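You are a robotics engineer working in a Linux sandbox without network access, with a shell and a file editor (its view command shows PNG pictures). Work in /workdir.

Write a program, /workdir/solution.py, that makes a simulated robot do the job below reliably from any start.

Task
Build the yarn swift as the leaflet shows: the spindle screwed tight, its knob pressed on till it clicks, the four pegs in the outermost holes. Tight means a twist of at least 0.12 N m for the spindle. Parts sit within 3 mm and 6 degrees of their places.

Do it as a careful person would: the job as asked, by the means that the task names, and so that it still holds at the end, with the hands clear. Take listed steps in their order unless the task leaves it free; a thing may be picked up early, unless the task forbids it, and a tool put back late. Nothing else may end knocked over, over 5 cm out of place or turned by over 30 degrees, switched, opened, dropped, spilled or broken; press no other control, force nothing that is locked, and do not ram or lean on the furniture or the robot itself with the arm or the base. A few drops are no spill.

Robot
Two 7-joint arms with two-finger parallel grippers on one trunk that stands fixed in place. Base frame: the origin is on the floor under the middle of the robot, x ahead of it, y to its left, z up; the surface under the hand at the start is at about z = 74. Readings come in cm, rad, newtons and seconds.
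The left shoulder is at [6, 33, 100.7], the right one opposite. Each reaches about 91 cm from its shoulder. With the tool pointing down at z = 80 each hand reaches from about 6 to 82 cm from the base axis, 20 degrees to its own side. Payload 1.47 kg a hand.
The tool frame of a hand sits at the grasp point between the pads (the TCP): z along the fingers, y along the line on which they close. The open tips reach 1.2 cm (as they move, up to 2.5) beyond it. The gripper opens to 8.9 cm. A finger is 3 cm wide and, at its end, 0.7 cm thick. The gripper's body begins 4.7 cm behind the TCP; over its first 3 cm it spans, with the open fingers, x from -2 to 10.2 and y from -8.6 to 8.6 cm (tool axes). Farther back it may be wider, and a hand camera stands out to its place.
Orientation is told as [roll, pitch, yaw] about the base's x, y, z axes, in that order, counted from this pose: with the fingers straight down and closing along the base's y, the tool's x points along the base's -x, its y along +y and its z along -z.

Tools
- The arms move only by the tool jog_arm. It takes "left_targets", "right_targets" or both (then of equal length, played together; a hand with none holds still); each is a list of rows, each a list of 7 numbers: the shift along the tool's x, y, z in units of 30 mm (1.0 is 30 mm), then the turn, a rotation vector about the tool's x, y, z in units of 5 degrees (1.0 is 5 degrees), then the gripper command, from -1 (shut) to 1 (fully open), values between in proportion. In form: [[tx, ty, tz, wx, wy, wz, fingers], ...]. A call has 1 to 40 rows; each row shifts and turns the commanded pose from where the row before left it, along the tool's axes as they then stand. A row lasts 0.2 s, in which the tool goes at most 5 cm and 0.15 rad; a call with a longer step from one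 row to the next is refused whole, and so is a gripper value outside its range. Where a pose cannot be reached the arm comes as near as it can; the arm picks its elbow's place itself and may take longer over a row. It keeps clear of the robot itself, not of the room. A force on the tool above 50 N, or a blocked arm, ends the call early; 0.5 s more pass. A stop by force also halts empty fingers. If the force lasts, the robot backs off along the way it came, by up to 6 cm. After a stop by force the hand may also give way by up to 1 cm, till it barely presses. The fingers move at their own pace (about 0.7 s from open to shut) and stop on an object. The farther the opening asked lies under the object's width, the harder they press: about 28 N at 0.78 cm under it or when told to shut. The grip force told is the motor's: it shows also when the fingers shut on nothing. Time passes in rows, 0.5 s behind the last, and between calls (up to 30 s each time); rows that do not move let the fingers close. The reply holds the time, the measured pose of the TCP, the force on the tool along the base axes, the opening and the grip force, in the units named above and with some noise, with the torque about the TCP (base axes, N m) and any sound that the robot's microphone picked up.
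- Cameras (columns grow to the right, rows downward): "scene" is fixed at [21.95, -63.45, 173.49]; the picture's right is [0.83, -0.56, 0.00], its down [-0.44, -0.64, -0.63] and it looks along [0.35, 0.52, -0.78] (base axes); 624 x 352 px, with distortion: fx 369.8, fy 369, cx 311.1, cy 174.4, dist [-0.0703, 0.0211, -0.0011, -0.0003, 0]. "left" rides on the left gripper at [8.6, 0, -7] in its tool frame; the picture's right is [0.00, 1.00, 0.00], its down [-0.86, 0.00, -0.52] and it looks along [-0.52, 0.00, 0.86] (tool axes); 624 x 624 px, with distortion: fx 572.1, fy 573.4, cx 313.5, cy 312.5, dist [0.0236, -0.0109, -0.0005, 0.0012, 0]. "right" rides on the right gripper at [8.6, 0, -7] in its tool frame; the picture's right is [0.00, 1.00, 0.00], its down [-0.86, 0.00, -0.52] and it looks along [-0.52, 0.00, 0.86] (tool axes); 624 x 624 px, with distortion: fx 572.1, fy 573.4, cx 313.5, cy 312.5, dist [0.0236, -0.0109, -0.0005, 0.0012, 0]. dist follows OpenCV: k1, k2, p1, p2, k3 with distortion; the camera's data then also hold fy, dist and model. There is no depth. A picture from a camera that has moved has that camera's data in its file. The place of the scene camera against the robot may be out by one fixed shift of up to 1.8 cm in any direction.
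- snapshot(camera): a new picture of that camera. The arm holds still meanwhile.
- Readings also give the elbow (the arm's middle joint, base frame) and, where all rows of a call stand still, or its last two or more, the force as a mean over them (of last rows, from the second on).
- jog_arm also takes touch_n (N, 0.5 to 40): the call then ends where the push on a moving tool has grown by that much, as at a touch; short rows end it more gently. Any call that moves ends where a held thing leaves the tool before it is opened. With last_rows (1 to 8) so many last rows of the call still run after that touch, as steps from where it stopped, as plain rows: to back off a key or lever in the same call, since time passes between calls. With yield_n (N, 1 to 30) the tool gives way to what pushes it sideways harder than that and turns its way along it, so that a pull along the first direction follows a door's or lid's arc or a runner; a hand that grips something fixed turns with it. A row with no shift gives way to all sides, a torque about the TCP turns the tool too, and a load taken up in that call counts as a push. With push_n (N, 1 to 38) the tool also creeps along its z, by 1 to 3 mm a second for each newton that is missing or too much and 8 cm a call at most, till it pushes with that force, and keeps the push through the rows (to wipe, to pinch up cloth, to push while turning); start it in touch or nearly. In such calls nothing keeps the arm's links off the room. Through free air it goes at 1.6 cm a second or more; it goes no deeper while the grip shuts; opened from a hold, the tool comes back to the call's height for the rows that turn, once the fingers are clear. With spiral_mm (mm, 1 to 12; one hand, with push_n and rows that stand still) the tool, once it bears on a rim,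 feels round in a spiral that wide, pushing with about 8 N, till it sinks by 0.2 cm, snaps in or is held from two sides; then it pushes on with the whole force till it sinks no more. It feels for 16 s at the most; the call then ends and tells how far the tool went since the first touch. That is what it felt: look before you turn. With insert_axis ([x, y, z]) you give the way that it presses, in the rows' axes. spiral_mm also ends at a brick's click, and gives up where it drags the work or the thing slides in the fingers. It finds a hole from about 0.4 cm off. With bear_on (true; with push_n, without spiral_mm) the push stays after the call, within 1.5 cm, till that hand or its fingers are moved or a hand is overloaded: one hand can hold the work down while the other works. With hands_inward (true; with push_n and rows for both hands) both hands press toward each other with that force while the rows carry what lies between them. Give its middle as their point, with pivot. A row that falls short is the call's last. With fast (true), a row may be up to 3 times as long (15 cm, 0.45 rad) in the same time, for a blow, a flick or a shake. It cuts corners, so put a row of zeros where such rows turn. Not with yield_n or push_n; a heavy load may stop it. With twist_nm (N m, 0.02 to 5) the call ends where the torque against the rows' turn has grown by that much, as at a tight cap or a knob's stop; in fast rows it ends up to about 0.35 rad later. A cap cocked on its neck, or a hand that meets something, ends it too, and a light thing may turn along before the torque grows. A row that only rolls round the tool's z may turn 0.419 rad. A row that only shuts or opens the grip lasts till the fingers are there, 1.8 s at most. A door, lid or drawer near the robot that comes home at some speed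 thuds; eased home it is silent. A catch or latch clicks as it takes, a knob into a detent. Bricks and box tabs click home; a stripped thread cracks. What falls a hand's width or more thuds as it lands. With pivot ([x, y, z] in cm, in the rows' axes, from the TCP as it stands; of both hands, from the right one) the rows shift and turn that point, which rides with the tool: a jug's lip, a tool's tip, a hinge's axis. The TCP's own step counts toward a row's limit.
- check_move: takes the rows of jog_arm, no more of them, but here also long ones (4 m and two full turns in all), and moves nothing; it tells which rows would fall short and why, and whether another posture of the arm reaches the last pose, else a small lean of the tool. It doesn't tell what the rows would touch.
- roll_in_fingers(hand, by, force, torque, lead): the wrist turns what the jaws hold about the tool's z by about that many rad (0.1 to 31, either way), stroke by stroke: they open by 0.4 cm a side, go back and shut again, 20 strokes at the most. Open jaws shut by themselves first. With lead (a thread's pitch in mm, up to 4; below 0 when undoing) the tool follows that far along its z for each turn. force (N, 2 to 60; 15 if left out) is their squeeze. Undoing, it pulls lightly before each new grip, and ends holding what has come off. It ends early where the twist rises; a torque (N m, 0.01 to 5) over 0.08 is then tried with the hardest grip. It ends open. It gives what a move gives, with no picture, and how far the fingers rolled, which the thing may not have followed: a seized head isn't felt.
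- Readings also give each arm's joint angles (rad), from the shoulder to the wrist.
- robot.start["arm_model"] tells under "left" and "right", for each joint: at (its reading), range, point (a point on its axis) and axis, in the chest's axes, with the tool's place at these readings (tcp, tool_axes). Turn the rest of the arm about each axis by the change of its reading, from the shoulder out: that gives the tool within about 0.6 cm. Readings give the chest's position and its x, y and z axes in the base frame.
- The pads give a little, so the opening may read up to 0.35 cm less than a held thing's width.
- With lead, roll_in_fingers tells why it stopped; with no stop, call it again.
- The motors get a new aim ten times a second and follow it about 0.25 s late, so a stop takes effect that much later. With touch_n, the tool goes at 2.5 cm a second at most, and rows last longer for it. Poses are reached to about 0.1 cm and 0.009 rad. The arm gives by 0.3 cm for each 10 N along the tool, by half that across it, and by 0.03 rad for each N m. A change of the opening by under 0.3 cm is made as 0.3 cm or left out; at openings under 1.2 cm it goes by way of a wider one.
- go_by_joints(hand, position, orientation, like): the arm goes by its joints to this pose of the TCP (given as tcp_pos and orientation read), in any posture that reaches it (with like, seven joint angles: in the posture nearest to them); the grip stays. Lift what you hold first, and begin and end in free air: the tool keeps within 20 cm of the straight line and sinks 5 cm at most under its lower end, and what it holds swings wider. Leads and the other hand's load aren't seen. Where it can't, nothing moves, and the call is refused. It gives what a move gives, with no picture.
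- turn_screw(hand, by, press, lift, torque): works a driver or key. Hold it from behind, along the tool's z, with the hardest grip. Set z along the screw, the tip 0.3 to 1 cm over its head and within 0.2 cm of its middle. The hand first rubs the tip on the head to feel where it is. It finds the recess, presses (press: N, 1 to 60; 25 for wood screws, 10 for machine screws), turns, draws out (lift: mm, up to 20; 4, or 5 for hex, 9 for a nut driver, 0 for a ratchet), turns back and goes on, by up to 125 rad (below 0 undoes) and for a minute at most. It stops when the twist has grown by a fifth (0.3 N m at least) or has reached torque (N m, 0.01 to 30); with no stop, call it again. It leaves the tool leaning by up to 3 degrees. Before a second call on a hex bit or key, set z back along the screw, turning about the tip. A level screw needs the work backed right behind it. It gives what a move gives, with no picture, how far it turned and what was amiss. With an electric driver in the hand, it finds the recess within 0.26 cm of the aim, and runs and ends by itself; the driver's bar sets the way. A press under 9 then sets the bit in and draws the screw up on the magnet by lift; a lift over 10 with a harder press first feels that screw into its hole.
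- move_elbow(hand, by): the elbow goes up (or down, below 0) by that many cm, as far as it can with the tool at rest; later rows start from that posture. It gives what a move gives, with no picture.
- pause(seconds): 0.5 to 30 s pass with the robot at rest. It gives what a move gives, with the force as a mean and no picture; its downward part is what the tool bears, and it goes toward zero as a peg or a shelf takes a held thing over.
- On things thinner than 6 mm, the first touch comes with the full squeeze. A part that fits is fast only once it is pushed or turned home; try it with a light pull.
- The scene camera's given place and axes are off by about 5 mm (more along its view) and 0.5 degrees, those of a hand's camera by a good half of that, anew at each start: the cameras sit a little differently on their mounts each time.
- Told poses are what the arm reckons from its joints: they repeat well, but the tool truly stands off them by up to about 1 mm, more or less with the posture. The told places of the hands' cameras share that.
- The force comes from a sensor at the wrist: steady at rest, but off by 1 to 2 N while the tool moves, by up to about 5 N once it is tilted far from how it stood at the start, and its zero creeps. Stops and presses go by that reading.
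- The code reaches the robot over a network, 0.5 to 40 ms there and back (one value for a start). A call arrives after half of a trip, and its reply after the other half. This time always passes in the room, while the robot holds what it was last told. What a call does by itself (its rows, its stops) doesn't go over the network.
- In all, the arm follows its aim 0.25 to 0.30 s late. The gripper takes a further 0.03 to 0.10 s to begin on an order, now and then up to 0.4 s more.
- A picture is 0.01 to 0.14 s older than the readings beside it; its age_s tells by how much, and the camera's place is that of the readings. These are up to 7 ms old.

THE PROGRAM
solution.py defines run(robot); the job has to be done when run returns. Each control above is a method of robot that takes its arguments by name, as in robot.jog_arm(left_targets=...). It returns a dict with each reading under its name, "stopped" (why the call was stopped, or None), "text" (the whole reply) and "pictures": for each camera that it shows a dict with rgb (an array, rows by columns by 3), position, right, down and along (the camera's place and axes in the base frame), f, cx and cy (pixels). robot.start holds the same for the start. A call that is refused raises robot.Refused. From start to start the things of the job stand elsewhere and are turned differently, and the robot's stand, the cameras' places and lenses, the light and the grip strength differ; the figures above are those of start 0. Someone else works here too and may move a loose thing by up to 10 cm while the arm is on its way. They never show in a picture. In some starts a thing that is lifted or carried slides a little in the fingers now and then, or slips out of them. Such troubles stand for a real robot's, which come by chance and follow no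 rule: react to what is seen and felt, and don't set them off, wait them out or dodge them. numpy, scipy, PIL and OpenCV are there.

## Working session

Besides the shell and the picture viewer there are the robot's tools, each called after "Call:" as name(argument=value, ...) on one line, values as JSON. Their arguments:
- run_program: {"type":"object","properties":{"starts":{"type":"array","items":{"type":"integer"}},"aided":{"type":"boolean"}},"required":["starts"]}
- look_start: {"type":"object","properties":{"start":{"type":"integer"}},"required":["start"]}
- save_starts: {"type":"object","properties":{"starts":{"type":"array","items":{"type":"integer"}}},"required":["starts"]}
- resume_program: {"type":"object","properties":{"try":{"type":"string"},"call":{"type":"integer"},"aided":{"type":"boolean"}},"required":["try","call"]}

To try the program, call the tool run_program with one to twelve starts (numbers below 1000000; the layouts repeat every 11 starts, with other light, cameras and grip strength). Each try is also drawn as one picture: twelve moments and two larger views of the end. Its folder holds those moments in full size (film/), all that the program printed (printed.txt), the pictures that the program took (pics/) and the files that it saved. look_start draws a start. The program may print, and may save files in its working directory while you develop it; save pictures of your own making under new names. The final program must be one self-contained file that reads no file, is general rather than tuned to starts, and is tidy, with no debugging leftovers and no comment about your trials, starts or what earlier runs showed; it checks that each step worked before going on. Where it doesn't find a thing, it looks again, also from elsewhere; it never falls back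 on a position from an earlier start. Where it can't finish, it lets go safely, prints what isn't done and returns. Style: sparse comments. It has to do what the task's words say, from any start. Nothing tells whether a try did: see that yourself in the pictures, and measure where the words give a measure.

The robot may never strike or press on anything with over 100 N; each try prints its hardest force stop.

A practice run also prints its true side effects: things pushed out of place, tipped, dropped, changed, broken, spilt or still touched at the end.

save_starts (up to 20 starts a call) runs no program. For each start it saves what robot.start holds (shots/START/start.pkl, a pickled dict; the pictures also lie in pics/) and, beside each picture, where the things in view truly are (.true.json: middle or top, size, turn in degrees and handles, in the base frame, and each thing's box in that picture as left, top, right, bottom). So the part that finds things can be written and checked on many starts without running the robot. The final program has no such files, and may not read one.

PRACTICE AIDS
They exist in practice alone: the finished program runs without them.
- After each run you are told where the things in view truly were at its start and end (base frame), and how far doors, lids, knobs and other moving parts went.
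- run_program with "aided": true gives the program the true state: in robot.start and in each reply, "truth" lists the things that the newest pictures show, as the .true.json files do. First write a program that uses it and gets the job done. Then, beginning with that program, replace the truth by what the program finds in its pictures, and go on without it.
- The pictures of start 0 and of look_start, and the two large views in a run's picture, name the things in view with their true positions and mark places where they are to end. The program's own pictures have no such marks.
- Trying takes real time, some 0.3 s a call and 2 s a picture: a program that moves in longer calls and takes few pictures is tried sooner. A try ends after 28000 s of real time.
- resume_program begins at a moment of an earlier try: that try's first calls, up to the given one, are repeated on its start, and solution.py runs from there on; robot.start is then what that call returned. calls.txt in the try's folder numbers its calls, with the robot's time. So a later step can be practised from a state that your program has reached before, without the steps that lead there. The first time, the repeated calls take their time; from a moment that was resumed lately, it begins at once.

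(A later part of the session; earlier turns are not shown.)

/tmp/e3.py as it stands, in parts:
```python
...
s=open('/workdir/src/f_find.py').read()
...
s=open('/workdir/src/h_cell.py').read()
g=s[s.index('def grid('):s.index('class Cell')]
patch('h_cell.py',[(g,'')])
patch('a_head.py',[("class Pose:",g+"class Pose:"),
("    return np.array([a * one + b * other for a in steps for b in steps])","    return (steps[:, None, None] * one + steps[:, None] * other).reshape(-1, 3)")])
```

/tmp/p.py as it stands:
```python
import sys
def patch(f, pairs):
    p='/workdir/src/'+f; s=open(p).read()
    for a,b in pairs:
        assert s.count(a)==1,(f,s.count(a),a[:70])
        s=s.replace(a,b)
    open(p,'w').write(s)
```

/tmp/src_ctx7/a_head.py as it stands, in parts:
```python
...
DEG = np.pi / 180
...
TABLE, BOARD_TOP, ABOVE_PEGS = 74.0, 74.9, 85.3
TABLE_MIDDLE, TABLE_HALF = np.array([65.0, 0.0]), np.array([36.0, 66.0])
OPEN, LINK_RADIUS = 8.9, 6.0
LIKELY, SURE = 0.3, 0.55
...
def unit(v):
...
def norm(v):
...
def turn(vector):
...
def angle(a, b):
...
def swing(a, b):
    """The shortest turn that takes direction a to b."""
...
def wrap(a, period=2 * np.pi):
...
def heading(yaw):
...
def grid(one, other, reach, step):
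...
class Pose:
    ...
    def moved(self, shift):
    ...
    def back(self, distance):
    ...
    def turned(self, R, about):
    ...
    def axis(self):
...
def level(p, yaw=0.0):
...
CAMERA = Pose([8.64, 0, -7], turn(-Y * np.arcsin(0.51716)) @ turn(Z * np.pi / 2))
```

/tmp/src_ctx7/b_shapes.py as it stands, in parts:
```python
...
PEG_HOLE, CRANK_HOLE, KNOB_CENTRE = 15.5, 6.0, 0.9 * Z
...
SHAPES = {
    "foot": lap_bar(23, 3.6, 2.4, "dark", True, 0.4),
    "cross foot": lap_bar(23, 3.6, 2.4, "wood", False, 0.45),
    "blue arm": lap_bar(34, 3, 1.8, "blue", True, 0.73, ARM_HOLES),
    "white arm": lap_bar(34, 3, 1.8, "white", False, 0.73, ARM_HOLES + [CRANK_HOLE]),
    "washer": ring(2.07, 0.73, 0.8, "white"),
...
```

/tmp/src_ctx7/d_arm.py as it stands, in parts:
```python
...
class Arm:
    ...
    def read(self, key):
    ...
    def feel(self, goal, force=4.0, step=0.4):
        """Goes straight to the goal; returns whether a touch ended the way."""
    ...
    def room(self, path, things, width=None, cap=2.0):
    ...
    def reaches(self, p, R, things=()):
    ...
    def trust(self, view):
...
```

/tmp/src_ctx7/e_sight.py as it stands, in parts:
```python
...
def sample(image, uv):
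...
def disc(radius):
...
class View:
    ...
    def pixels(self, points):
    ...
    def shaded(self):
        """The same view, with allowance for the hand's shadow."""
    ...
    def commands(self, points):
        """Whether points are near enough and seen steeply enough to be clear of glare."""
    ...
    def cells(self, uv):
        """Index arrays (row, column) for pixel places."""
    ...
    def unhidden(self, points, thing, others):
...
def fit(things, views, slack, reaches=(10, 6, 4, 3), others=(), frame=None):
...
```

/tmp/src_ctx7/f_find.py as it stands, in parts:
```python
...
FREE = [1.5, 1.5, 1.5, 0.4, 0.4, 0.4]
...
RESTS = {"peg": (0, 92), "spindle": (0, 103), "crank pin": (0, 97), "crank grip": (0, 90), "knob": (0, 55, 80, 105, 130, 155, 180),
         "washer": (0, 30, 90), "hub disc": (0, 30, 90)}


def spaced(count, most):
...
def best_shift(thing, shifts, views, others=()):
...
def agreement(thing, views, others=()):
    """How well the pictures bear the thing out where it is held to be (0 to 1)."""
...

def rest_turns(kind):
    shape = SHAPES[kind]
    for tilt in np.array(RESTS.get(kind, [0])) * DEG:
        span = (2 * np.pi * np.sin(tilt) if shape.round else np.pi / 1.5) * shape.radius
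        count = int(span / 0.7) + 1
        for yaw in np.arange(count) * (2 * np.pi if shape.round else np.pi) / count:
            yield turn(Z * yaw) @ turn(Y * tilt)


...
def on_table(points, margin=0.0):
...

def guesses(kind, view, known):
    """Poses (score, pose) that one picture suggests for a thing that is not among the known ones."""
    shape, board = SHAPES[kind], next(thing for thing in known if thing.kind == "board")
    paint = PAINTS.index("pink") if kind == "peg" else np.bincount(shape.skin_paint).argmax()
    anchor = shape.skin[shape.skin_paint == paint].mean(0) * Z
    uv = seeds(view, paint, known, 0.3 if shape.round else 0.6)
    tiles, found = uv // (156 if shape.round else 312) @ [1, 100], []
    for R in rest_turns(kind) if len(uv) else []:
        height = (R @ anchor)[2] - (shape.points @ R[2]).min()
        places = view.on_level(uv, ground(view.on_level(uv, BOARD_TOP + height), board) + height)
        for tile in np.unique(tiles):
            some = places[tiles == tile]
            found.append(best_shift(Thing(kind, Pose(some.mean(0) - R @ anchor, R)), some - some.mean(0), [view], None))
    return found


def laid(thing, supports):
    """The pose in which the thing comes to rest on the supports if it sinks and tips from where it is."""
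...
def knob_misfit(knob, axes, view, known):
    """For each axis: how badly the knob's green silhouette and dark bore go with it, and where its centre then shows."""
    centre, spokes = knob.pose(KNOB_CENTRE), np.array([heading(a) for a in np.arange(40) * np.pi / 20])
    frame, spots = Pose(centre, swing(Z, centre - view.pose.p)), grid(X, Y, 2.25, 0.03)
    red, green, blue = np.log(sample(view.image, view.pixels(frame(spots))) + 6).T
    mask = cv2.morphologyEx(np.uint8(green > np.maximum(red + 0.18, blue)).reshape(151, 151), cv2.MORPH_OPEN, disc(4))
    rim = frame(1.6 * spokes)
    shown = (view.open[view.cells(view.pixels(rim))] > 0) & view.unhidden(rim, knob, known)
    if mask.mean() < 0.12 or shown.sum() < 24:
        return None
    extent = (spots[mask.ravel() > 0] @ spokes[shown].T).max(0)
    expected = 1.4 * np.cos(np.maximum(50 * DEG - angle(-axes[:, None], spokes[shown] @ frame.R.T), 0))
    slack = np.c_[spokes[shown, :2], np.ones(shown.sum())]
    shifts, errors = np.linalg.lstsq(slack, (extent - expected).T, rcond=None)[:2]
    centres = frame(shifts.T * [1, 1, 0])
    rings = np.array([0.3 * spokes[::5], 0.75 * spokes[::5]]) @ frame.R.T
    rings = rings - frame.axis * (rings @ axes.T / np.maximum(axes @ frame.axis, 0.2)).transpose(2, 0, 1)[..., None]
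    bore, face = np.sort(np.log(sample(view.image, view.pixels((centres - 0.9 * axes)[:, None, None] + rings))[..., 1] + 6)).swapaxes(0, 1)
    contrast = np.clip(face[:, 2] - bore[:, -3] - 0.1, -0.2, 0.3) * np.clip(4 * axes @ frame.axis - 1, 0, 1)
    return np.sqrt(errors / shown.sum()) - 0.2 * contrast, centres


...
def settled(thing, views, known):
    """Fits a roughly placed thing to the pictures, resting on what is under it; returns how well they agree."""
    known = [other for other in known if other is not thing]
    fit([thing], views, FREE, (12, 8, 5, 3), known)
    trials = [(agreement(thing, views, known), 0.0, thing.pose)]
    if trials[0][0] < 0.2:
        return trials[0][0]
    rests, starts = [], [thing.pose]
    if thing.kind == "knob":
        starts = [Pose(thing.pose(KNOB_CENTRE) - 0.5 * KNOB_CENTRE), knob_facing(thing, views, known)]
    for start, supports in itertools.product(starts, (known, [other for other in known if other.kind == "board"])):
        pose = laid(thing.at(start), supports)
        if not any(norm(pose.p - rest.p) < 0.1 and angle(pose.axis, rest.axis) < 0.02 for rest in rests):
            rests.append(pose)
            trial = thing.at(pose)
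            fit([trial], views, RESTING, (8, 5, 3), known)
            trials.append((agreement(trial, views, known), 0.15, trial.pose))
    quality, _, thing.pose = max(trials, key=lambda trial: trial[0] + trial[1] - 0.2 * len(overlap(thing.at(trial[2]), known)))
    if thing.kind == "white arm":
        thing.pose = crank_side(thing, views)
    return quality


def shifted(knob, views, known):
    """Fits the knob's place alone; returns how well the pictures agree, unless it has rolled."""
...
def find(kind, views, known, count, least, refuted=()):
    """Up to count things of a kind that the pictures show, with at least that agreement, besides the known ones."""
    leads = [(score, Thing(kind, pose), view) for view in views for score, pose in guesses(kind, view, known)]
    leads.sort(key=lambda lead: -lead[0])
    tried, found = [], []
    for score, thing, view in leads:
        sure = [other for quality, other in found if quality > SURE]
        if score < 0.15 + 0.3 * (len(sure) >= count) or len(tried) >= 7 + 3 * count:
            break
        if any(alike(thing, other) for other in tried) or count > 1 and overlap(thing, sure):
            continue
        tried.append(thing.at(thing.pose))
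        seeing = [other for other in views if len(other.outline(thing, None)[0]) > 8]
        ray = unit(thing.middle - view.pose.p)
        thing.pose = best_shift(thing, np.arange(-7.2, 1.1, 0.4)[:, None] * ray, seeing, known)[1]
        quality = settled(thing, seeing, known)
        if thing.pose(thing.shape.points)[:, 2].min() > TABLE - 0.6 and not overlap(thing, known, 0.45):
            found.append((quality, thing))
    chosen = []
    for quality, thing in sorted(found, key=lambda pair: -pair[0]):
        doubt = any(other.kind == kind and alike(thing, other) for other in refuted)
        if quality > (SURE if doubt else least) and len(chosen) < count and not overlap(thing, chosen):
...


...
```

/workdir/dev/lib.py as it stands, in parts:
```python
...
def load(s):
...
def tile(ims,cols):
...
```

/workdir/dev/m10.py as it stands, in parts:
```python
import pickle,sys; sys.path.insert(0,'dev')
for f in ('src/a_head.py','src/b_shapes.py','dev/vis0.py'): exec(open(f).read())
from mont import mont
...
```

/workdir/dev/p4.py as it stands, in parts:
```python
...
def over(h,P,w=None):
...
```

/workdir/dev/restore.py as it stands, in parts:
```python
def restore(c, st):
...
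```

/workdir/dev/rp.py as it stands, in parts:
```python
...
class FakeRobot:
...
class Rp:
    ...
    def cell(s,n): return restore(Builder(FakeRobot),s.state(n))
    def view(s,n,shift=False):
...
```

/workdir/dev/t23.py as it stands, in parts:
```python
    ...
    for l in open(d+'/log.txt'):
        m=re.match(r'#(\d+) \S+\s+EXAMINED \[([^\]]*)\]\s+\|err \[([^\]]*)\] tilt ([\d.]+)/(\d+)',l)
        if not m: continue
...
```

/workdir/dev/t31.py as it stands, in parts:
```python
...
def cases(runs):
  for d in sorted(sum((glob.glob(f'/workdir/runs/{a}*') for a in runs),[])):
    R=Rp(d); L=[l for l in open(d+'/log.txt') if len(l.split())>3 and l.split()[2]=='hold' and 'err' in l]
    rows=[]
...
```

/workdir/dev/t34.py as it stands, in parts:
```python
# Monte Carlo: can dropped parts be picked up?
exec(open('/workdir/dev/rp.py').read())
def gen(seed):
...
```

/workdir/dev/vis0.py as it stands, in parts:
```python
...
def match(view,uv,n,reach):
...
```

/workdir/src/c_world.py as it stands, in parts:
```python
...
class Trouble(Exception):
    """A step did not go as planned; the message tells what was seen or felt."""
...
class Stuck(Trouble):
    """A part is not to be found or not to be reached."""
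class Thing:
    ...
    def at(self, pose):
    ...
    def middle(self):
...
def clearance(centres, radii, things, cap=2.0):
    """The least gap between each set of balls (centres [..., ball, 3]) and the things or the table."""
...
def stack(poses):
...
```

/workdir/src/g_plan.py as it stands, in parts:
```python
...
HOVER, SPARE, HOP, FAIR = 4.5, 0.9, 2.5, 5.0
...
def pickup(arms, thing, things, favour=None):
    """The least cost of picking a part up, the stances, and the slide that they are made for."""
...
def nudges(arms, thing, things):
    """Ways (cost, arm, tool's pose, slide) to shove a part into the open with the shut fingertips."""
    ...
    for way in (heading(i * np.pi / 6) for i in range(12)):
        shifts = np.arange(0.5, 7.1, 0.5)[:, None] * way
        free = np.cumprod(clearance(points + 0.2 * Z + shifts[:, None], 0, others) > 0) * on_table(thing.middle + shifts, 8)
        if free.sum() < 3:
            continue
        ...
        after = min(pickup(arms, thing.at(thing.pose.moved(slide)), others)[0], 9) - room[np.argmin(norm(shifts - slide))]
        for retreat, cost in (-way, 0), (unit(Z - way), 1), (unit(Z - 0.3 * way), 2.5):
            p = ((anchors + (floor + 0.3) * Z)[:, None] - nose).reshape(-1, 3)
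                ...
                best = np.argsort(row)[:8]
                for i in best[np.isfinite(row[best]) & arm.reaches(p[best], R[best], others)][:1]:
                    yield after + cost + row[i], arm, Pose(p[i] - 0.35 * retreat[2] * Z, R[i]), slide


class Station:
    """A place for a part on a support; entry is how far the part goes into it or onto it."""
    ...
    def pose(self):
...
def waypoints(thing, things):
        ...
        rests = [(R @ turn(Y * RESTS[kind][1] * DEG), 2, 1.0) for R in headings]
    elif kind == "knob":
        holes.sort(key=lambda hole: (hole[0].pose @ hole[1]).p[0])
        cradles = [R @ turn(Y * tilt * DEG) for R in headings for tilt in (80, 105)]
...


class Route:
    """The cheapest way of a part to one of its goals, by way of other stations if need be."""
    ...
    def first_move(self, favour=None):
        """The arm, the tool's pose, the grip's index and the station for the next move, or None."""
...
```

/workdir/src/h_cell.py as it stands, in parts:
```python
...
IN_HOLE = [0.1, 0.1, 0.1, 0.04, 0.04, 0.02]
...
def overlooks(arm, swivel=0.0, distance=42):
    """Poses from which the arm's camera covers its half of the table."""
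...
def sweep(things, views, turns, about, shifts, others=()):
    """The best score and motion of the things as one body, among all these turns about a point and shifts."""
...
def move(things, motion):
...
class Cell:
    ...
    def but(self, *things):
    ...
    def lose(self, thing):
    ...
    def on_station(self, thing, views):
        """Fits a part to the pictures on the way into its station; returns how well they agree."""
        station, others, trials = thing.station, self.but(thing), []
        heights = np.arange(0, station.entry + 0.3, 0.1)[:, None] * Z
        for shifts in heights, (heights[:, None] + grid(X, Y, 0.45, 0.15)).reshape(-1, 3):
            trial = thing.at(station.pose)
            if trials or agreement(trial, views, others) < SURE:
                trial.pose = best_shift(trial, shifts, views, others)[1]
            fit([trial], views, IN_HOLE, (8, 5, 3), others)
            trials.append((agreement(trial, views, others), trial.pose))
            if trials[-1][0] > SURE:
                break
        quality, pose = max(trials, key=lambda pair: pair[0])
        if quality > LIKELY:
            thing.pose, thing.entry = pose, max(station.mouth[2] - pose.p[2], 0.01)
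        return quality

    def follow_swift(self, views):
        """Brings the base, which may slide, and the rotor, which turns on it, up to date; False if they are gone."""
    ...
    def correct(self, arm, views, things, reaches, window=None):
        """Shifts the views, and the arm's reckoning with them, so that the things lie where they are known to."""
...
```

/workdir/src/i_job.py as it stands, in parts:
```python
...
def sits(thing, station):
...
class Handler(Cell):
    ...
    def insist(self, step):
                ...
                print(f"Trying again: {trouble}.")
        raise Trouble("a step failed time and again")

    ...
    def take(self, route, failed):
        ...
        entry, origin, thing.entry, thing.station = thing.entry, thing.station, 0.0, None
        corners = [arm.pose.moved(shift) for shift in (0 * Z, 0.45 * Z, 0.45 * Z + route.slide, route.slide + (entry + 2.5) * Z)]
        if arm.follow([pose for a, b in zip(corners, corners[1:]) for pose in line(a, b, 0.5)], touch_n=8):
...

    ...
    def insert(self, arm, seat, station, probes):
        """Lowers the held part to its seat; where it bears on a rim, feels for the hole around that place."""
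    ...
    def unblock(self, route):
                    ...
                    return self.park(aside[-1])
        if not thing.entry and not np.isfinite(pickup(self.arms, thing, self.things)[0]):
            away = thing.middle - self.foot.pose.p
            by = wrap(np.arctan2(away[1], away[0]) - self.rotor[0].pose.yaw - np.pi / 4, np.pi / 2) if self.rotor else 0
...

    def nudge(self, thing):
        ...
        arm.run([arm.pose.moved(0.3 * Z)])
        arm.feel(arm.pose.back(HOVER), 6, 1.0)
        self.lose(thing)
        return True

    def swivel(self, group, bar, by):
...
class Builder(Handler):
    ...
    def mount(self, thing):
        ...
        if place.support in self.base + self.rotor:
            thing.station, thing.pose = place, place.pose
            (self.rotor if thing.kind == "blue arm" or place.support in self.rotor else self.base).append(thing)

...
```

View /tmp/a.png

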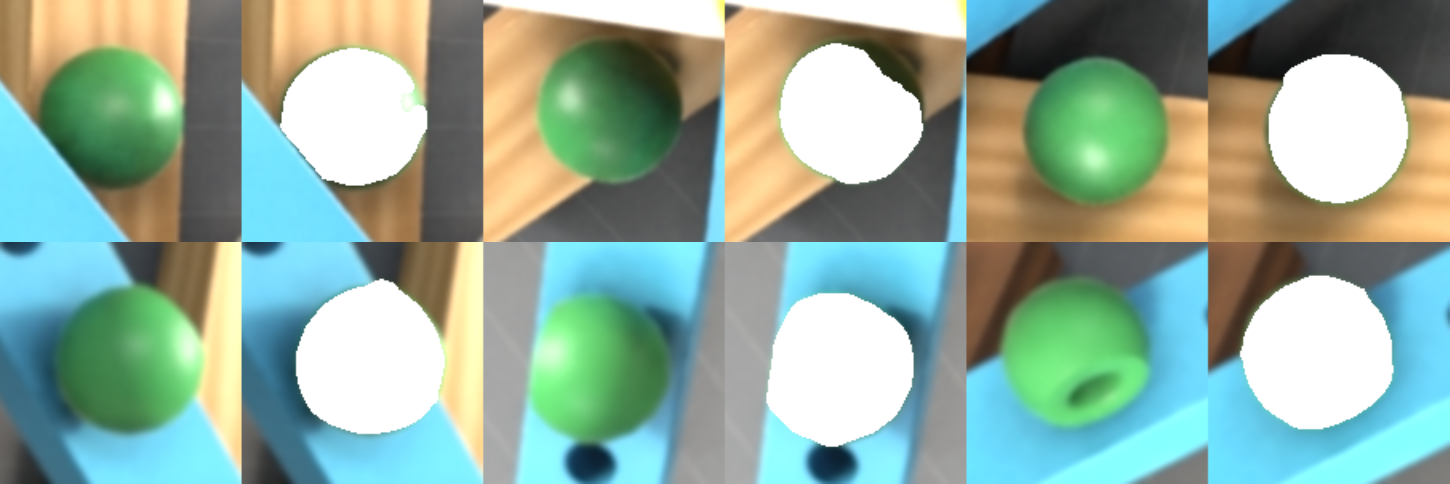

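```bash
cd /workdir && cat > dev/t40.py <<'E'
# collects all EXAMINED events with corrected view poses -> /tmp/knobs.pkl
exec(open('/workdir/dev/rp.py').read())
import re
def V(s): return np.array(s.split(),float)
out=[]
for d in sorted(glob.glob('runs/02[6-9]_*')+glob.glob('runs/0[3-9]*_*')):
    try: R=Rp(d)
    except Exception as e: continue
    cnt=0
    for l in open(d+'/log.txt'):
        m=re.match(r'#(\d+) \S+\s+EXAMINED \[([^\]]*)\]\s+\|err \[([^\]]*)\] tilt ([\d.]+)/(\d+)',l)
        if not m or cnt>5: continue
        cnt+=1
        try:
            n=int(m[1]); true=V(m[2])-V(m[3]); k=max(i for i,s in enumerate(R.S) if s['n']<n-4)
            c=restore(Builder(FakeRobot),R.S[k]); ns=[x for x in sorted(R.pics) if R.S[k]['n']<x<=n][-3:]; vs=[]
            if c.knob in c.lost or c.arms[0].held or c.arms[1].held: c=R.cell(n)
            for x in ns:
                v=R.view(x); a=c.arms[v.hand]; c.correct(a,[v],c.but(*c.base,*c.rotor),(10,6,4,3)); c.follow_swift([v]); a.trust(v); vs.append(v.shaded())
            shifted(c.knob,vs,c.things)
        except Exception as e: print(d,n,repr(e)); continue
        out.append(dict(d=d,n=n,ns=ns,poses=[(v.pose.p,v.pose.R) for v in vs],true=true,tilt=float(m[5]),was=float(m[4]),knob=(c.knob.pose.p,c.knob.pose.R),known=[(t.kind,t.pose.p,t.pose.R) for t in c.but(c.knob)]))
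pickle.dump(out,open('/tmp/knobs.pkl','wb')); print(len(out),[(int(e['was']),int(e['tilt'])) for e in out])
E
OMP_NUM_THREADS=1 timeout 570 python3 dev/t40.py
```

```text
45 [(49, 0), (48, 0), (50, 0), (50, 0), (122, 122), (44, 78), (135, 143), (81, 83), (0, 0), (146, 143), (80, 79), (0, 0), (0, 0), (0, 0), (0, 0), (0, 0), (0, 0), (0, 0), (0, 0), (0, 0), (0, 0), (0, 0), (127, 122), (0, 0), (0, 0), (0, 0), (111, 101), (75, 81), (0, 0), (0, 0), (0, 0), (0, 0), (0, 0), (71, 0), (71, 0), (71, 0), (75, 0), (71, 0), (135, 143), (0, 89), (167, 165), (75, 82), (0, 0), (0, 0), (0, 0)]
```

```bash
cd /workdir && cat > dev/t41.py <<'E'
exec(open('/workdir/dev/rp.py').read())
E=pickle.load(open('/tmp/knobs.pkl','rb')); ims=[]; RR={}
if os.path.exists('/tmp/exp.py'): exec(open('/tmp/exp.py').read())
for i,e in enumerate(E):
    R=RR.setdefault(e['d'],None) or Rp(e['d']); RR[e['d']]=R
    vs=[R.view(n) for n in e['ns']]
    for v,p in zip(vs,e['poses']): v.pose=Pose(*p)
    known=[Thing(k,Pose(p,r)) for k,p,r in e['known']]; k=Thing('knob',Pose(*e['knob']))
    DBG=[]
    pose=knob_facing(k,vs,known); tilt=angle(pose.axis,Z)/DEG
    print(i,e['d'][-2:],'true',int(e['tilt']),'now',int(tilt),'BAD' if abs(tilt-e['tilt'])>20 else '',(k.at(pose).middle-e['true']).round(2),*DBG)
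    if os.environ.get('PIC') and (e['tilt']>0 or i%3==0):
      for v in vs:
        centre=k.pose(KNOB_CENTRE); frame=Pose(centre,swing(Z,centre-v.pose.p)); col=sample(v.image,v.pixels(frame(grid(X,Y,2.25,.03)))).reshape(151,151,3)
        im=np.uint8(np.clip(col[...,::-1]*1.3,0,255)); cv2.drawContours(im,cv2.findContours(knob_mask(col),cv2.RETR_LIST,cv2.CHAIN_APPROX_NONE)[0],-1,(0,0,255),1); cv2.putText(im,f"{i}:{e['tilt']:.0f}",(2,12),0,.45,(0,255,255),1); ims.append(im)
if ims: cv2.imwrite('/tmp/a.png',tile(ims,12))
E
cat > /tmp/exp.py <<'E'
def knob_mask(col):
    red, green, blue = np.moveaxis(np.log(col + 6),-1,0)
    own = np.median(blue[50:100, 50:100])
    return cv2.morphologyEx(np.uint8((green > red + 0.08) & (green > blue + 0.25*np.clip(blue - own - 0.2, 0, 0.8))), cv2.MORPH_OPEN, disc(4))
def knob_misfit(knob, axes, view, known):
    centre, spokes = knob.pose(KNOB_CENTRE), np.array([heading(a) for a in np.arange(40) * np.pi / 20])
    frame, spots = Pose(centre, swing(Z, centre - view.pose.p)), grid(X, Y, 2.25, 0.03)
    mask = knob_mask(sample(view.image, view.pixels(frame(spots))).reshape(151,151,3))
    rim = frame(1.6 * spokes)
    shown = (view.open[view.cells(view.pixels(rim))] > 0) & view.unhidden(rim, knob, known)
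    if mask.mean() < 0.12 or shown.sum() < 24:
        return None
    extent = (spots[mask.ravel() > 0] @ spokes[shown].T).max(0)
    expected = 1.4 * np.cos(np.maximum(50 * DEG - angle(-axes[:, None], spokes[shown] @ frame.R.T), 0))
    slack = np.c_[spokes[shown, :2], np.ones(shown.sum())]
    shifts, errors = np.linalg.lstsq(slack, (extent - expected).T, rcond=None)[:2]
    centres = frame(shifts.T * [1, 1, 0])
    rings = np.array([0.3 * spokes[::5], 0.75 * spokes[::5]]) @ frame.R.T
    rings = rings - frame.axis * (rings @ axes.T / np.maximum(axes @ frame.axis, 0.2)).transpose(2, 0, 1)[..., None]
    bore, face = np.sort(np.log(sample(view.image, view.pixels((centres - 0.9 * axes)[:, None, None] + rings))[..., 1] + 6)).swapaxes(0, 1)
    contrast = np.clip(face[:, 2] - bore[:, -3] - 0.1, -0.2, 0.3) * np.clip(4 * axes @ frame.axis - 1, 0, 1)
    return np.sqrt(errors / shown.sum()) - 0.2 * contrast, centres
_kf=knob_facing
def knob_facing(knob,views,known):
    turns = [np.eye(3)] + [turn(Z * yaw) @ turn(Y * tilt * DEG) for tilt in range(55, 180, 4) for yaw in np.arange(0, 6.28, 0.1)]
    judged = [(view, *misfit) for view in views for misfit in [knob_misfit(knob, np.array(turns)[:, :, 2], view, known)] if misfit]
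    if judged:
        m=np.mean([x for _,x,_ in judged],0); b=1+np.argmin(m[1:]); DBG.append(f'n{len(judged)} gain {m[0]-m[b]:.3f}')
        for j in (0,b):
            A=0;B=0
            for v,_,cs in judged:
                d=unit(cs[j]-v.pose.p); P=np.eye(3)-np.outer(d,d); A=A+P; B=B+P@v.pose.p
            c=np.linalg.lstsq(A,B,rcond=None)[0]
            pose=Pose(knob.pose(KNOB_CENTRE)-turns[j]@KNOB_CENTRE,turns[j]); pose=laid(knob.at(pose.moved(.4*Z)),known)
            DBG.append(f'dz {c[2]-pose(KNOB_CENTRE)[2]:.2f}')
    return _kf(knob,views,known)
E
PIC=1 OMP_NUM_THREADS=1 timeout 570 python3 dev/t41.py
```

```text
0 24 true 0 now 0  [-0.15  0.03 -0.03] n3 gain -0.018 dz 0.04 dz -0.50
1 24 true 0 now 0  [ 0.01  0.18 -0.05] n3 gain -0.016 dz 0.42 dz -0.11
2 24 true 0 now 0  [-0.14 -0.02 -0.05] n3 gain -0.015 dz 0.36 dz -0.17
3 24 true 0 now 0  [-0.12 -0.04 -0.05] n3 gain -0.016 dz 0.42 dz -0.11
4 25 true 122 now 127  [0.04 0.02 0.04] n3 gain 0.044 dz 0.41 dz -0.03
5 25 true 78 now 0 BAD [-0.29 -0.18 -0.19] n3 gain 0.001 dz 0.29 dz -0.17
6 25 true 143 now 143  [-0.01 -0.13 -0.01] n3 gain 0.045 dz 0.49 dz 0.02
7 25 true 83 now 83  [-0.07 -0.1  -0.04] n3 gain 0.025 dz 0.40 dz -0.02
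8 25 true 0 now 0  [-0.1   0.08 -0.05] n3 gain -0.019 dz 0.05 dz -0.49
9 33 true 143 now 135  [-0.29  0.06  0.02] n3 gain 0.042 dz 0.54 dz 0.08
10 33 true 79 now 71  [-0.12 -0.13  0.02] n3 gain 0.004 dz 0.36 dz -0.08
11 33 true 0 now 0  [-0.14 -0.1  -0.05] n3 gain -0.012 dz 0.09 dz -0.44
12 34 true 0 now 55 BAD [-0.53  0.15  0.34] n3 gain 0.005 dz -0.02 dz -0.55
13 26 true 0 now 0  [-0.12 -0.04 -0.06] n3 gain -0.008 dz 0.01 dz -0.52
14 27 true 0 now 0  [-0.09  0.07 -0.06] n3 gain -0.001 dz 0.05 dz -0.48
15 28 true 0 now 0  [-0.04  0.02 -0.04] n3 gain -0.012 dz -0.03 dz -0.55
16 28 true 0 now 0  [ -0.32 -19.95  -0.04]
17 29 true 0 now 0  [ 0.02  0.08 -0.06] n3 gain -0.011 dz 0.01 dz -0.52
18 30 true 0 now 63 BAD [-0.09 -0.14  0.31] n2 gain 0.009 dz -0.02 dz -0.48
19 31 true 0 now 0  [-0.07  0.01 -0.04] n3 gain 0.002 dz 0.08 dz -0.42
20 32 true 0 now 0  [-0.14  0.07 -0.05] n3 gain -0.015 dz 0.02 dz -0.48
21 35 true 0 now 0  [-0.04  0.02 -0.04] n3 gain -0.018 dz 0.01 dz -0.51
22 36 true 122 now 127  [-0.12  0.04  0.04] n3 gain 0.049 dz 0.40 dz -0.04
23 37 true 0 now 0  [ 0.07  0.03 -0.03] n3 gain -0.004 dz 0.03 dz -0.50
24 38 true 0 now 0  [ 0.12  0.17 -0.03] n3 gain -0.009 dz 0.03 dz -0.47
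25 39 true 0 now 0  [-0.14  0.05 -0.06] n3 gain -0.017 dz 0.01 dz -0.53
26 39 true 101 now 111  [-0.13  0.02  0.01] n3 gain 0.040 dz 0.37 dz -0.08
27 39 true 81 now 75  [-0.1   0.09  0.09] n3 gain 0.011 dz 0.39 dz -0.10
28 39 true 0 now 0  [-0.01  0.01 -0.05] n3 gain -0.010 dz 0.14 dz -0.37
29 40 true 0 now 0  [-0.15  0.06 -0.05] n3 gain -0.009 dz -0.03 dz -0.57
30 41 true 0 now 0  [-0.19 -0.01 -0.05] n2 gain 0.002 dz 0.09 dz -0.42
31 42 true 0 now 0  [-0.16  0.04 -0.06] n3 gain -0.002 dz 0.05 dz -0.47
32 43 true 0 now 0  [-0.08  0.07 -0.06] n3 gain -0.009 dz 0.06 dz -0.47
33 43 true 0 now 75 BAD [-0.31  0.16  0.26] n3 gain 0.010 dz 0.18 dz -0.35
34 43 true 0 now 75 BAD [-0.3   0.17  0.25] n3 gain 0.009 dz 0.20 dz -0.32
35 43 true 0 now 75 BAD [-0.3   0.17  0.24] n3 gain 0.007 dz 0.20 dz -0.32
36 43 true 0 now 75 BAD [-0.3   0.19  0.25] n3 gain 0.006 dz 0.24 dz -0.28
37 43 true 0 now 75 BAD [-0.31  0.16  0.24] n3 gain 0.011 dz 0.14 dz -0.38
38 44 true 143 now 139  [-0.13 -0.09  0.01] n3 gain 0.040 dz 0.50 dz 0.04
39 44 true 89 now 54 BAD [-0.1  -0.32  0.18] n3 gain 0.006 dz 0.41 dz 0.01
40 44 true 165 now 167  [-0.14 -0.05  0.05] n3 gain 0.060 dz 0.50 dz 0.00
41 44 true 82 now 75  [-0.12  0.03  0.04] n3 gain 0.007 dz 0.34 dz -0.07
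42 44 true 0 now 0  [-0.08  0.   -0.05] n3 gain -0.013 dz 0.06 dz -0.46
43 45 true 0 now 0  [ 0.08  0.1  -0.05] n3 gain 0.003 dz -0.04 dz -0.53
44 46 true 0 now 0  [-0.12  0.16 -0.04] n3 gain -0.014 dz -0.01 dz -0.53
```

View /tmp/a.png

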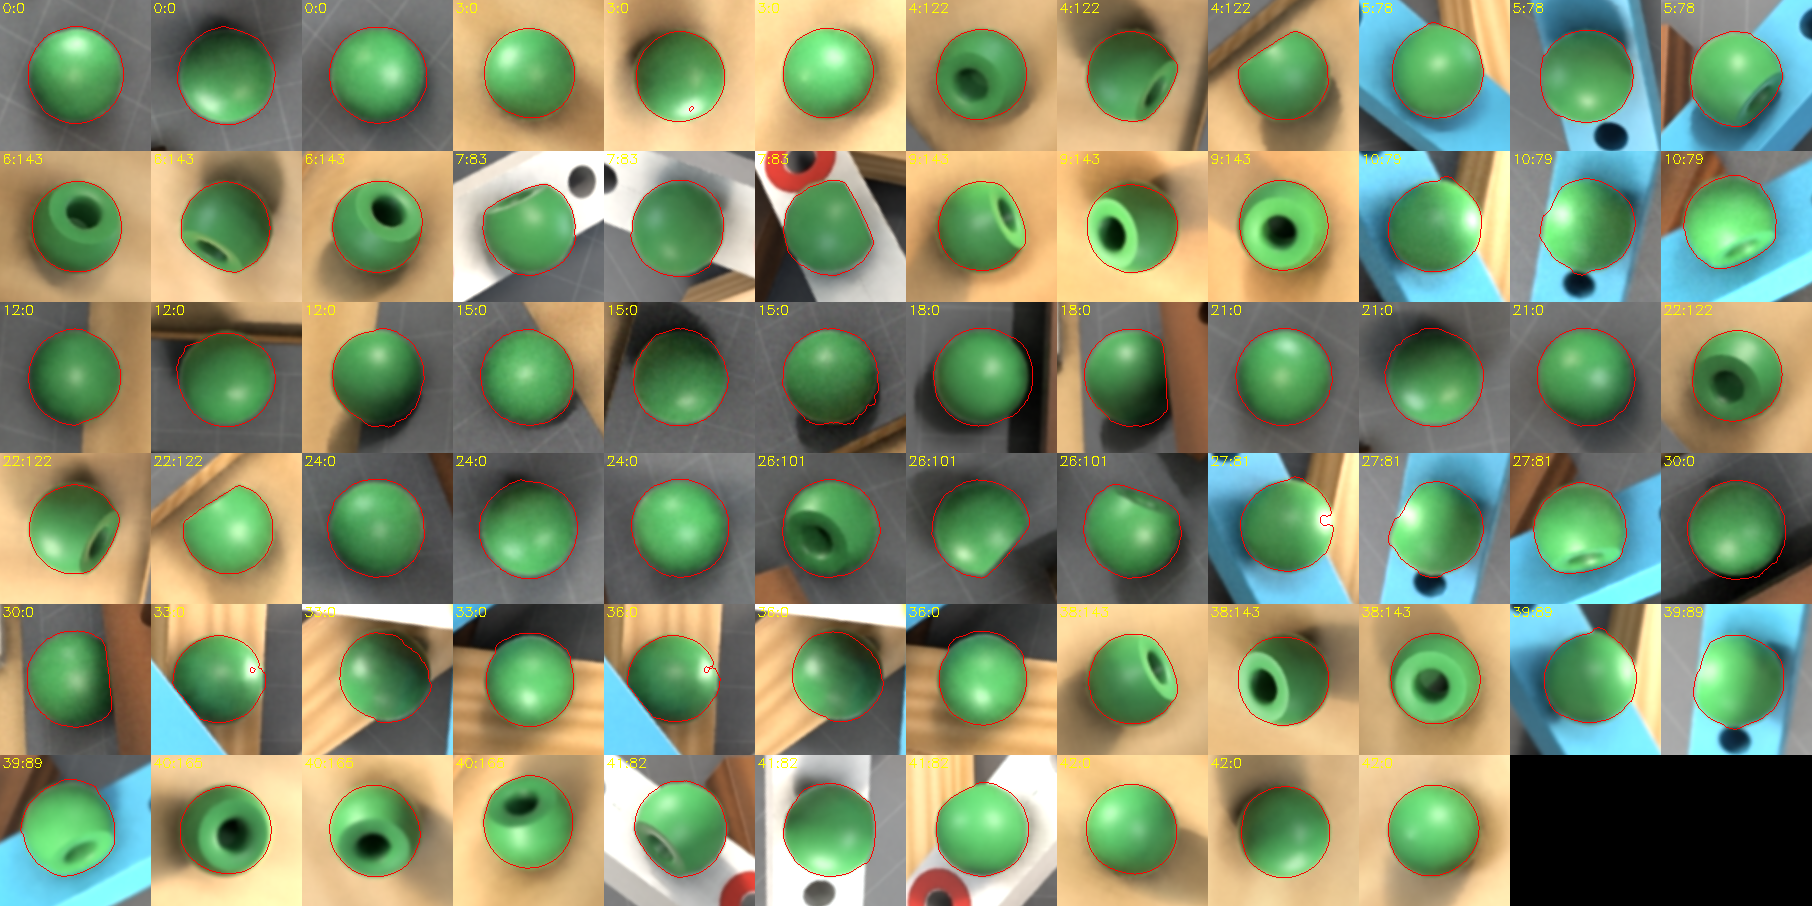

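```bash
cd /workdir && python3 - <<'E'
import sys; sys.path.insert(0,'/tmp')
from p import patch
patch('f_find.py',[("""    judged = [(view, *misfit) for view in views for misfit in [knob_misfit(knob, np.array(turns)[:, :, 2], view, known)] if misfit]
    if not judged:
        return knob.pose
    best = np.argmin(np.mean([misfit for _, misfit, _ in judged], 0) + 0.004 * np.sign(np.arange(len(turns))))
""","""    axes = np.array(turns)[:, :, 2]
    judged = [(view, *misfit) for view in views for misfit in [knob_misfit(knob, axes, view, known)] if misfit]
    if not judged:
        return knob.pose
    # In a hole the knob stays much as it was laid; on level ground it stands upright or rolls well over.
    cradled = knob.station and knob.station.pose.axis[2] < 0.5
    doubt = 0.02 * angle(axes, knob.station.pose.axis) if cradled else (axes[:, 2] < 1) * (0.006 + 0.014 * (axes[:, 2] > -0.05))
    best = np.argmin(np.mean([misfit for _, misfit, _ in judged], 0) + doubt)
""")])
s=open('dev/t41.py').read()
s=s.replace("    DBG=[]\n","""    DBG=[]
    st=[x for x in R.S if x['n']<e['n']-4][-1]['parts'][10][3]
    if st and st[0]!='board' and e['tilt']>0: k.station=Station(min([o for o in known if o.kind==st[0]],key=lambda o:norm(o.pose.p-st[1])),Pose(st[2],st[3])); DBG.append('cradle')
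""").replace("    print(i,","    if e['tilt']>0 or tilt>0: print(i,")
open('dev/t41.py','w').write(s)
E
mv /tmp/exp.py /tmp/exp0.py; OMP_NUM_THREADS=1 python3 dev/t41.py; sed '/^_kf=/,$d' /tmp/exp0.py > /tmp/exp.py; echo new mask; OMP_NUM_THREADS=1 python3 dev/t41.py; rm /tmp/exp.py
```

```text
4 25 true 122 now 127  [0.04 0.03 0.04]
5 25 true 78 now 75  [-0.12 -0.04  0.05] cradle
6 25 true 143 now 139  [-0.01 -0.13  0.01]
7 25 true 83 now 83  [-0.07 -0.1  -0.04] cradle
9 33 true 143 now 135  [-0.29  0.06  0.02]
10 33 true 79 now 75  [-0.11 -0.13  0.01] cradle
22 36 true 122 now 127  [-0.12  0.04  0.04]
26 39 true 101 now 111  [-0.14  0.02  0.01]
27 39 true 81 now 75  [-0.07  0.07  0.09] cradle
38 44 true 143 now 135  [-0.15 -0.08  0.02]
39 44 true 89 now 79  [-0.09 -0.07  0.11] cradle
40 44 true 165 now 167  [-0.07 -0.09  0.05]
41 44 true 82 now 75  [-0.13  0.03  0.04] cradle
new mask
4 25 true 122 now 127  [0.04 0.02 0.04]
5 25 true 78 now 75  [-0.13 -0.04  0.05] cradle
6 25 true 143 now 143  [-0.01 -0.13 -0.01]
7 25 true 83 now 83  [-0.07 -0.1  -0.04] cradle
9 33 true 143 now 135  [-0.29  0.06  0.02]
10 33 true 79 now 75  [-0.11 -0.12  0.01] cradle
22 36 true 122 now 127  [-0.12  0.04  0.04]
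26 39 true 101 now 111  [-0.13  0.02  0.01]
27 39 true 81 now 75  [-0.08  0.08  0.09] cradle
38 44 true 143 now 139  [-0.13 -0.09  0.01]
39 44 true 89 now 79  [-0.08 -0.05  0.13] cradle
40 44 true 165 now 167  [-0.14 -0.05  0.05]
41 44 true 82 now 79  [-0.12  0.03  0.03] cradle
```

```bash
cd /workdir && cp -r src /tmp/src_ctx8 && python3 - <<'E'
import sys; sys.path.insert(0,'/tmp')
from p import patch
patch('a_head.py',[("np.array([65.0, 0.0]), np.array([36.0, 66.0])","np.array([62.0, 0.0]), np.array([40.0, 66.0])")])
patch('f_find.py',[("red + 0.18, blue","red + 0.12, blue"),
("""def rest_turns(kind):
    shape = SHAPES[kind]
    for tilt in np.array(RESTS.get(kind, [0])) * DEG:
""","""def rest_turns(kind, leaning):
    shape = SHAPES[kind]
    for tilt in np.array(RESTS.get(kind, (0,)) + LEANS * (leaning and shape.round and kind != "knob")) * DEG:
"""),
("""         "washer": (0, 30, 90), "hub disc": (0, 30, 90)}
""","""         "washer": (0, 30, 90), "hub disc": (0, 30, 90)}
LEANS = (20, 42, 65, 125, 150)
"""),
("def guesses(kind, view, known):","def guesses(kind, view, known, leaning):"),
("for R in rest_turns(kind) if","for R in rest_turns(kind, leaning) if"),
("in guesses(kind, view, known)]","in guesses(kind, view, known, least < SURE)]"),
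("""    fit([thing], views, FREE, (12, 8, 5, 3), known)
    trials = [""","""    fit([thing], views, FREE, (12, 8, 5, 3), known)
    if not thing.shape.round and 0.2 < agreement(thing, views, known) < 0.65:
        thing.pose = max((thing.pose @ Pose(slide * X) for slide in np.linspace(-11, 11, 89)),
                         key=lambda pose: agreement(thing.at(pose), views, known))
        fit([thing], views, FREE, (8, 5, 3), known)
    trials = ["""),
])
patch('h_cell.py',[("""        station, others, trials = thing.station, self.but(thing), []
        heights = np.arange(0, station.entry + 0.3, 0.1)[:, None] * Z
        for shifts in heights, (heights[:, None] + grid(X, Y, 0.45, 0.15)).reshape(-1, 3):
            trial = thing.at(station.pose)
            if trials or agreement(trial, views, others) < SURE:
                trial.pose = best_shift(trial, shifts, views, others)[1]
            fit([trial], views, IN_HOLE, (8, 5, 3), others)
            trials.append((agreement(trial, views, others), trial.pose))
            if trials[-1][0] > SURE:
                break
        quality, pose = max(trials, key=lambda pair: pair[0])
""","""        station, others, trials = thing.station, self.but(thing), []
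        heights = np.arange(0, station.entry + 0.3, 0.1)[:, None] * Z
        turns = [turn(Z * yaw * DEG) for yaw in (np.arange(-90, 90, 1.5) if thing.kind == "blue arm" else [0])]
        for shifts in None, heights, (heights[:, None] + grid(X, Y, 0.45, 0.15)).reshape(-1, 3):
            trial = thing.at(station.pose)
            if trials:
                move([trial], sweep([trial], views, turns, station.pose.p, shifts, others)[1])
            fit([trial], views, IN_HOLE, (8, 5, 3), others)
            trials.append((agreement(trial, views, others), 0.08 * bool(trials), trial.pose))
            if trials[-1][0] > SURE:
                break
        quality, _, pose = max(trials, key=lambda trial: trial[0] - trial[1])
""")])
patch('i_job.py',[('raise Trouble("a step failed time and again")','raise Stuck("a step failed time and again")'),
("route.slide + (entry + 2.5) * Z)]","route.slide + max(entry + 2.5, 5) * Z)]"),
("""            thing.station, thing.pose = place, place.pose
""","""            thing.station, thing.pose = place, level(place.pose.p, thing.pose.yaw) if thing.kind == "blue arm" else place.pose
""")])
E
cat > /tmp/a.py <<'E'
exec(open('/workdir/dev/rp.py').read())
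R=Rp('runs/029_start42'); c=R.cell(189); v=R.view(189,True); blue=c.parts[1]; c.lost.remove(blue); c.things.append(blue)
t0=time.time(); print(c.on_station(blue,[v.shaded()]), blue.pose.p, blue.pose.yaw/DEG, sits(blue,blue.station), time.time()-t0)
c=R.cell(361); blue=c.parts[1]; V=[R.view(n,True).shaded() for n in (359,361)]; print(blue.middle)
print([round(agreement(blue.at(blue.pose@Pose(s*X)),V,c.but(blue)),2) for s in np.arange(-10,10.1,.5)])
t0=time.time(); print(settled(blue,V,c.things),blue.middle,time.time()-t0)
R=Rp('runs/029_start45'); c=R.cell(542); ns=[n for n in sorted(R.pics) if n<=542][-2:]; V=[R.view(n,True).shaded() for n in ns]; g=c.parts[11]; g.station=c.places[g]
if g in c.lost: c.lost.remove(g); c.things.append(g)
print(agreement(g.at(g.station.pose),V,c.but(g)),c.on_station(g,V),g.pose.p-g.station.pose.p)
# coverage of the search
class C: reading=FakeRobot.start
P=np.array([[x,y,75.] for x in np.arange(102,21,-4) for y in np.arange(64,-65,-4)]); cover=np.zeros(len(P),int)
for sw,d in [(0,42),(.7,36),(-.7,39)]:
  for arm in c.arms:
    for pose in overlooks(arm,sw,d):
        if not(arm.reaches(*stack([pose]),c.things)[0] and arm.room([pose],c.things)[0]>1): print('skip',sw,arm.name,pose.p); continue
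        v=R.view(min(R.pics)); v.pose=pose@CAMERA; cover+=(v.open[v.cells(v.pixels(P))]>0)&v.commands(P)
for x,row in zip(np.arange(102,21,-4),cover.reshape(21,-1)): print('%3d'%x,''.join(str(min(k,9)) for k in row))
E
OMP_NUM_THREADS=1 python3 /tmp/a.py
```

```text
0.8856604643541928 [64.73 -2.39 79.21] -48.86051375697259 True 0.7685446739196777
[69.54 -7.89 80.15]
[np.float64(0.38), np.float64(0.4), np.float64(0.43), np.float64(0.42), np.float64(0.45), np.float64(0.43), np.float64(0.45), np.float64(0.47), np.float64(0.51), np.float64(0.48), np.float64(0.48), np.float64(0.46), np.float64(0.45), np.float64(0.48), np.float64(0.49), np.float64(0.48), np.float64(0.52), np.float64(0.5), np.float64(0.5), np.float64(0.49), np.float64(0.47), np.float64(0.45), np.float64(0.46), np.float64(0.46), np.float64(0.47), np.float64(0.47), np.float64(0.48), np.float64(0.47), np.float64(0.48), np.float64(0.5), np.float64(0.5), np.float64(0.51), np.float64(0.52), np.float64(0.55), np.float64(0.6), np.float64(0.64), np.float64(0.58), np.float64(0.52), np.float64(0.48), np.float64(0.47), np.float64(0.43)]
0.7740014463668046 [64.72 -2.39 80.17] 1.0540425777435303
0.4195445341248632 0.7071898990530786 [-0.12  0.04  0.06]
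102 000000000000000000000000000000000
 98 000000000000000000000000000000000
 94 000120001100001202100001100021000
 90 112344234342245464542243432443211
 86 123344544344355666553443445443321
 82 333345664346667666766643466543333
 78 333356666466798666896664666653333
 74 333356665656888767877666566653333
 70 333456666767888767898677566663333
 66 334586667966999968999679866685433
 62 456789899899999999999998998977654
 58 566669997689999999999986799966665
 54 565688999689999999999986999986665
 50 455689898778999999999898799976554
 46 333476667866899768998669766674333
 42 333356666866899766998667766654333
 38 334456677768898787898777776654443
 34 334545676557777768787765576544433
 30 233445665445667666776554466544332
 26 232345443344645655555453345443222
 22 222233433334444644344433335332222
```

```bash
cd /workdir && python3 - <<'E'
import sys; sys.path.insert(0,'/tmp')
from p import patch
patch('g_plan.py',[("""        shifts = np.arange(0.5, 7.1, 0.5)[:, None] * way
        free = np.cumprod(clearance(points + 0.2 * Z + shifts[:, None], 0, others) > 0) * on_table(thing.middle + shifts, 8)
""","""        shifts = np.r_[0:7:0.5, 7:32:1.5][:, None] * way
        gaps = clearance(points + 0.2 * Z + shifts[:, None], 0, others)
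        free = np.cumprod(gaps > min(gaps[0], 0.15) - 0.15) * on_table(thing.middle + shifts, 4)
"""),
("if free.sum() < 3:","if free.sum() < 4:"),
("(unit(Z - 0.3 * way), 2.5):","(unit(Z - 0.3 * way), 2.5), (unit(Z + 0.3 * way), 3.5):"),
("""                for i in best[np.isfinite(row[best]) & arm.reaches(p[best], R[best], others)][:1]:
""","""                reached = arm.reaches(p[best], R[best], others) & arm.reaches(p[best] + slide, R[best], others)
                for i in best[np.isfinite(row[best]) & reached][:1]:
"""),
("""    elif kind == "knob":
        holes.sort""","""    elif kind == "crank grip":
        rests += [(R @ turn(Y * 90 * DEG), 1, 1.0) for R in headings[:4]]
    elif kind == "knob":
        holes.sort"""),
])
patch('i_job.py',[("""        if not thing.entry and not np.isfinite(pickup(self.arms, thing, self.things)[0]):
""","""        if not thing.entry:
"""),
("""        arm.feel(arm.pose.back(HOVER), 6, 1.0)
        self.lose(thing)
""","""        arm.feel(arm.pose.back(HOVER), 6, 1.0)
        thing.pose = thing.pose.moved(slide)
        self.lose(thing)
""")])
E
cat > dev/t42.py <<'E'
exec(open('/workdir/dev/rp.py').read())
def play(c,t,tag):
    print('==',tag)
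    for hop in range(5):
        t0=time.time(); r=Route(c.arms,t,[c.places[t]],c.things); m=r.first_move()
        if m: print('  plan %.1f'%r.cost,m[0].name,round(angle(m[1].axis,-Z)/DEG),m[3].support.kind,m[3].pose.axis.round(1),round(time.time()-t0),'s'); return
        away=t.middle-c.foot.pose.p; by=wrap(np.arctan2(away[1],away[0])-c.rotor[0].pose.yaw-np.pi/4,np.pi/2) if c.rotor else 0
        if norm(away)<24 and abs(by)>.15: move(c.rotor,Pose().turned(turn(Z*by),c.foot.pose.p)); print('  swivel',round(by/DEG)); continue
        N=sorted(nudges(c.arms,t,c.things),key=lambda x:x[0])
        print('  at',t.middle.round(1),len(N),[(round(float(n[0]),1),n[1].name,n[2].p.round(1).tolist(),round(angle(n[2].axis,-Z)/DEG),n[3].round(1).tolist()) for n in N[:2]],round(time.time()-t0),'s',flush=True)
        if not N: return
        t.pose=t.pose.moved(N[0][3]); t.pose=laid(t,c.but(t))
if sys.argv[1]=='0':
    c=Rp('runs/029_start37').cell(560); play(c,c.parts[11],'37')
    c=Rp('runs/029_start44').cell(638); t=c.parts[11]; c.arms[0].held=c.arms[1].held=None; t.entry=0; R=turn(Z*-52*DEG)@turn(Y*np.pi/2); t.pose=Pose(np.array([69.54,-14.74,75.95])-R@t.shape.middle,R); play(c,t,'44')
    for p in (28.2,2.9),(24,0),(24,15),(25,33),(25,-50):
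        c=Rp('runs/029_start36').cell(284); t=c.knob; t.pose=t.pose.moved([p[0]-t.middle[0],p[1]-t.middle[1],0]); c.places[t]=Station(c.spindle, Pose([0, 0, 6.85]), 0.85); play(c,t,f'36 {p}')
else:
    for n,dy in (700,0),(700,12),(473,0):
        c=Rp('runs/029_start46').cell(n); t=[t for t in c.free if t.kind=='peg'][0]; t.pose=t.pose.moved(dy*Y); play(c,t,f'46 {n} {dy}')
E
export OMP_NUM_THREADS=1; (timeout 560 python3 dev/t42.py 0 > /tmp/o0.txt 2>&1 &); timeout 560 python3 dev/t42.py 1; sleep 5; cat /tmp/o0.txt
```

```text
== 46 700 0
  at [ 83.3 -13.2  75.1] 6 [(5.9, 'right', [82.6, -11.6, 78.4], 40, [-0.0, -17.5, 0.0]), (7.4, 'right', [82.6, -9.5, 78.8], 40, [-0.0, -17.5, 0.0])] 2 s
  at [ 83.3 -30.7  75.1] 24 [(4.8, 'right', [83.5, -25.1, 77.1], 40, [-0.0, -1.5, 0.0]), (5.0, 'right', [82.5, -36.5, 77.1], 40, [0.0, 1.5, 0.0])] 7 s
  at [ 83.3 -32.2  75.1] 24 [(4.8, 'right', [83.5, -26.6, 77.1], 40, [-0.0, -1.5, 0.0]), (4.8, 'right', [82.5, -37.9, 77.1], 40, [0.0, 1.5, 0.0])] 7 s
  at [ 83.3 -33.7  75.1] 24 [(4.8, 'right', [83.5, -28.1, 77.1], 40, [-0.0, -1.5, 0.0]), (4.8, 'right', [83.5, -39.6, 77.1], 40, [0.0, 1.5, 0.0])] 7 s
  at [ 83.3 -35.2  75.1] 24 [(4.8, 'right', [83.5, -29.6, 77.1], 40, [-0.0, -1.5, 0.0]), (4.8, 'right', [82.5, -40.9, 77.1], 40, [0.0, 1.5, 0.0])] 7 s
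== 46 700 12
  swivel 35
  at [83.3 -1.2 75.1] 9 [(8.8, 'right', [82.5, -2.4, 78.3], 40, [0.0, 1.5, 0.0]), (10.1, 'right', [82.9, 1.2, 79.0], 40, [-0.7, 1.3, 0.0])] 3 s
  at [83.3  0.3 75.5] 14 [(8.3, 'right', [82.6, -1.8, 78.8], 40, [0.0, 1.5, 0.0]), (9.7, 'right', [82.9, -0.7, 78.8], 40, [-0.7, 1.3, 0.0])] 4 s
  swivel 9
  at [83.3  1.8 75.6] 6 [(8.5, 'right', [82.6, 0.2, 78.8], 40, [0.0, 1.5, 0.0]), (8.8, 'left', [82.5, 0.4, 78.8], 40, [0.0, 1.5, 0.0])] 2 s
== 46 473 0
  at [ 82.2 -12.7  75.7] 7 [(1.4, 'right', [82.6, -14.5, 78.8], 40, [-0.0, -13.0, 0.0]), (2.9, 'right', [81.6, -12.5, 79.0], 40, [-0.0, -13.0, 0.0])] 3 s
  plan 12.6 right 18 board [-0.7  0.7 -0. ] 6 s
== 37
  at [64.9 -1.8 79.1] 5 [(-1.2, 'right', [65.9, -2.7, 83.5], 20, [8.0, -13.9, 0.0]), (-1.1, 'left', [65.4, -3.2, 83.4], 20, [-0.0, -6.5, 0.0])] 2 s
  plan 0.2 right 24 crank pin [-0.  0.  1.] 1 s
== 44
  plan 8.8 right 15 board [ 0.  1. -0.] 8 s
== 36 (28.2, 2.9)
  plan 7.6 left 22 white arm [ 0.7 -0.7  0.2] 4 s
== 36 (24, 0)
  plan 7.6 left 22 white arm [ 0.7 -0.7  0.2] 4 s
== 36 (24, 15)
  plan 7.7 right 22 white arm [-0.7  0.7  0.2] 4 s
== 36 (25, 33)
  plan 8.4 right 40 white arm [-0.7  0.7  0.2] 4 s
== 36 (25, -50)
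  plan 8.4 right 40 blue arm [0.7 0.7 0.2] 4 s
```

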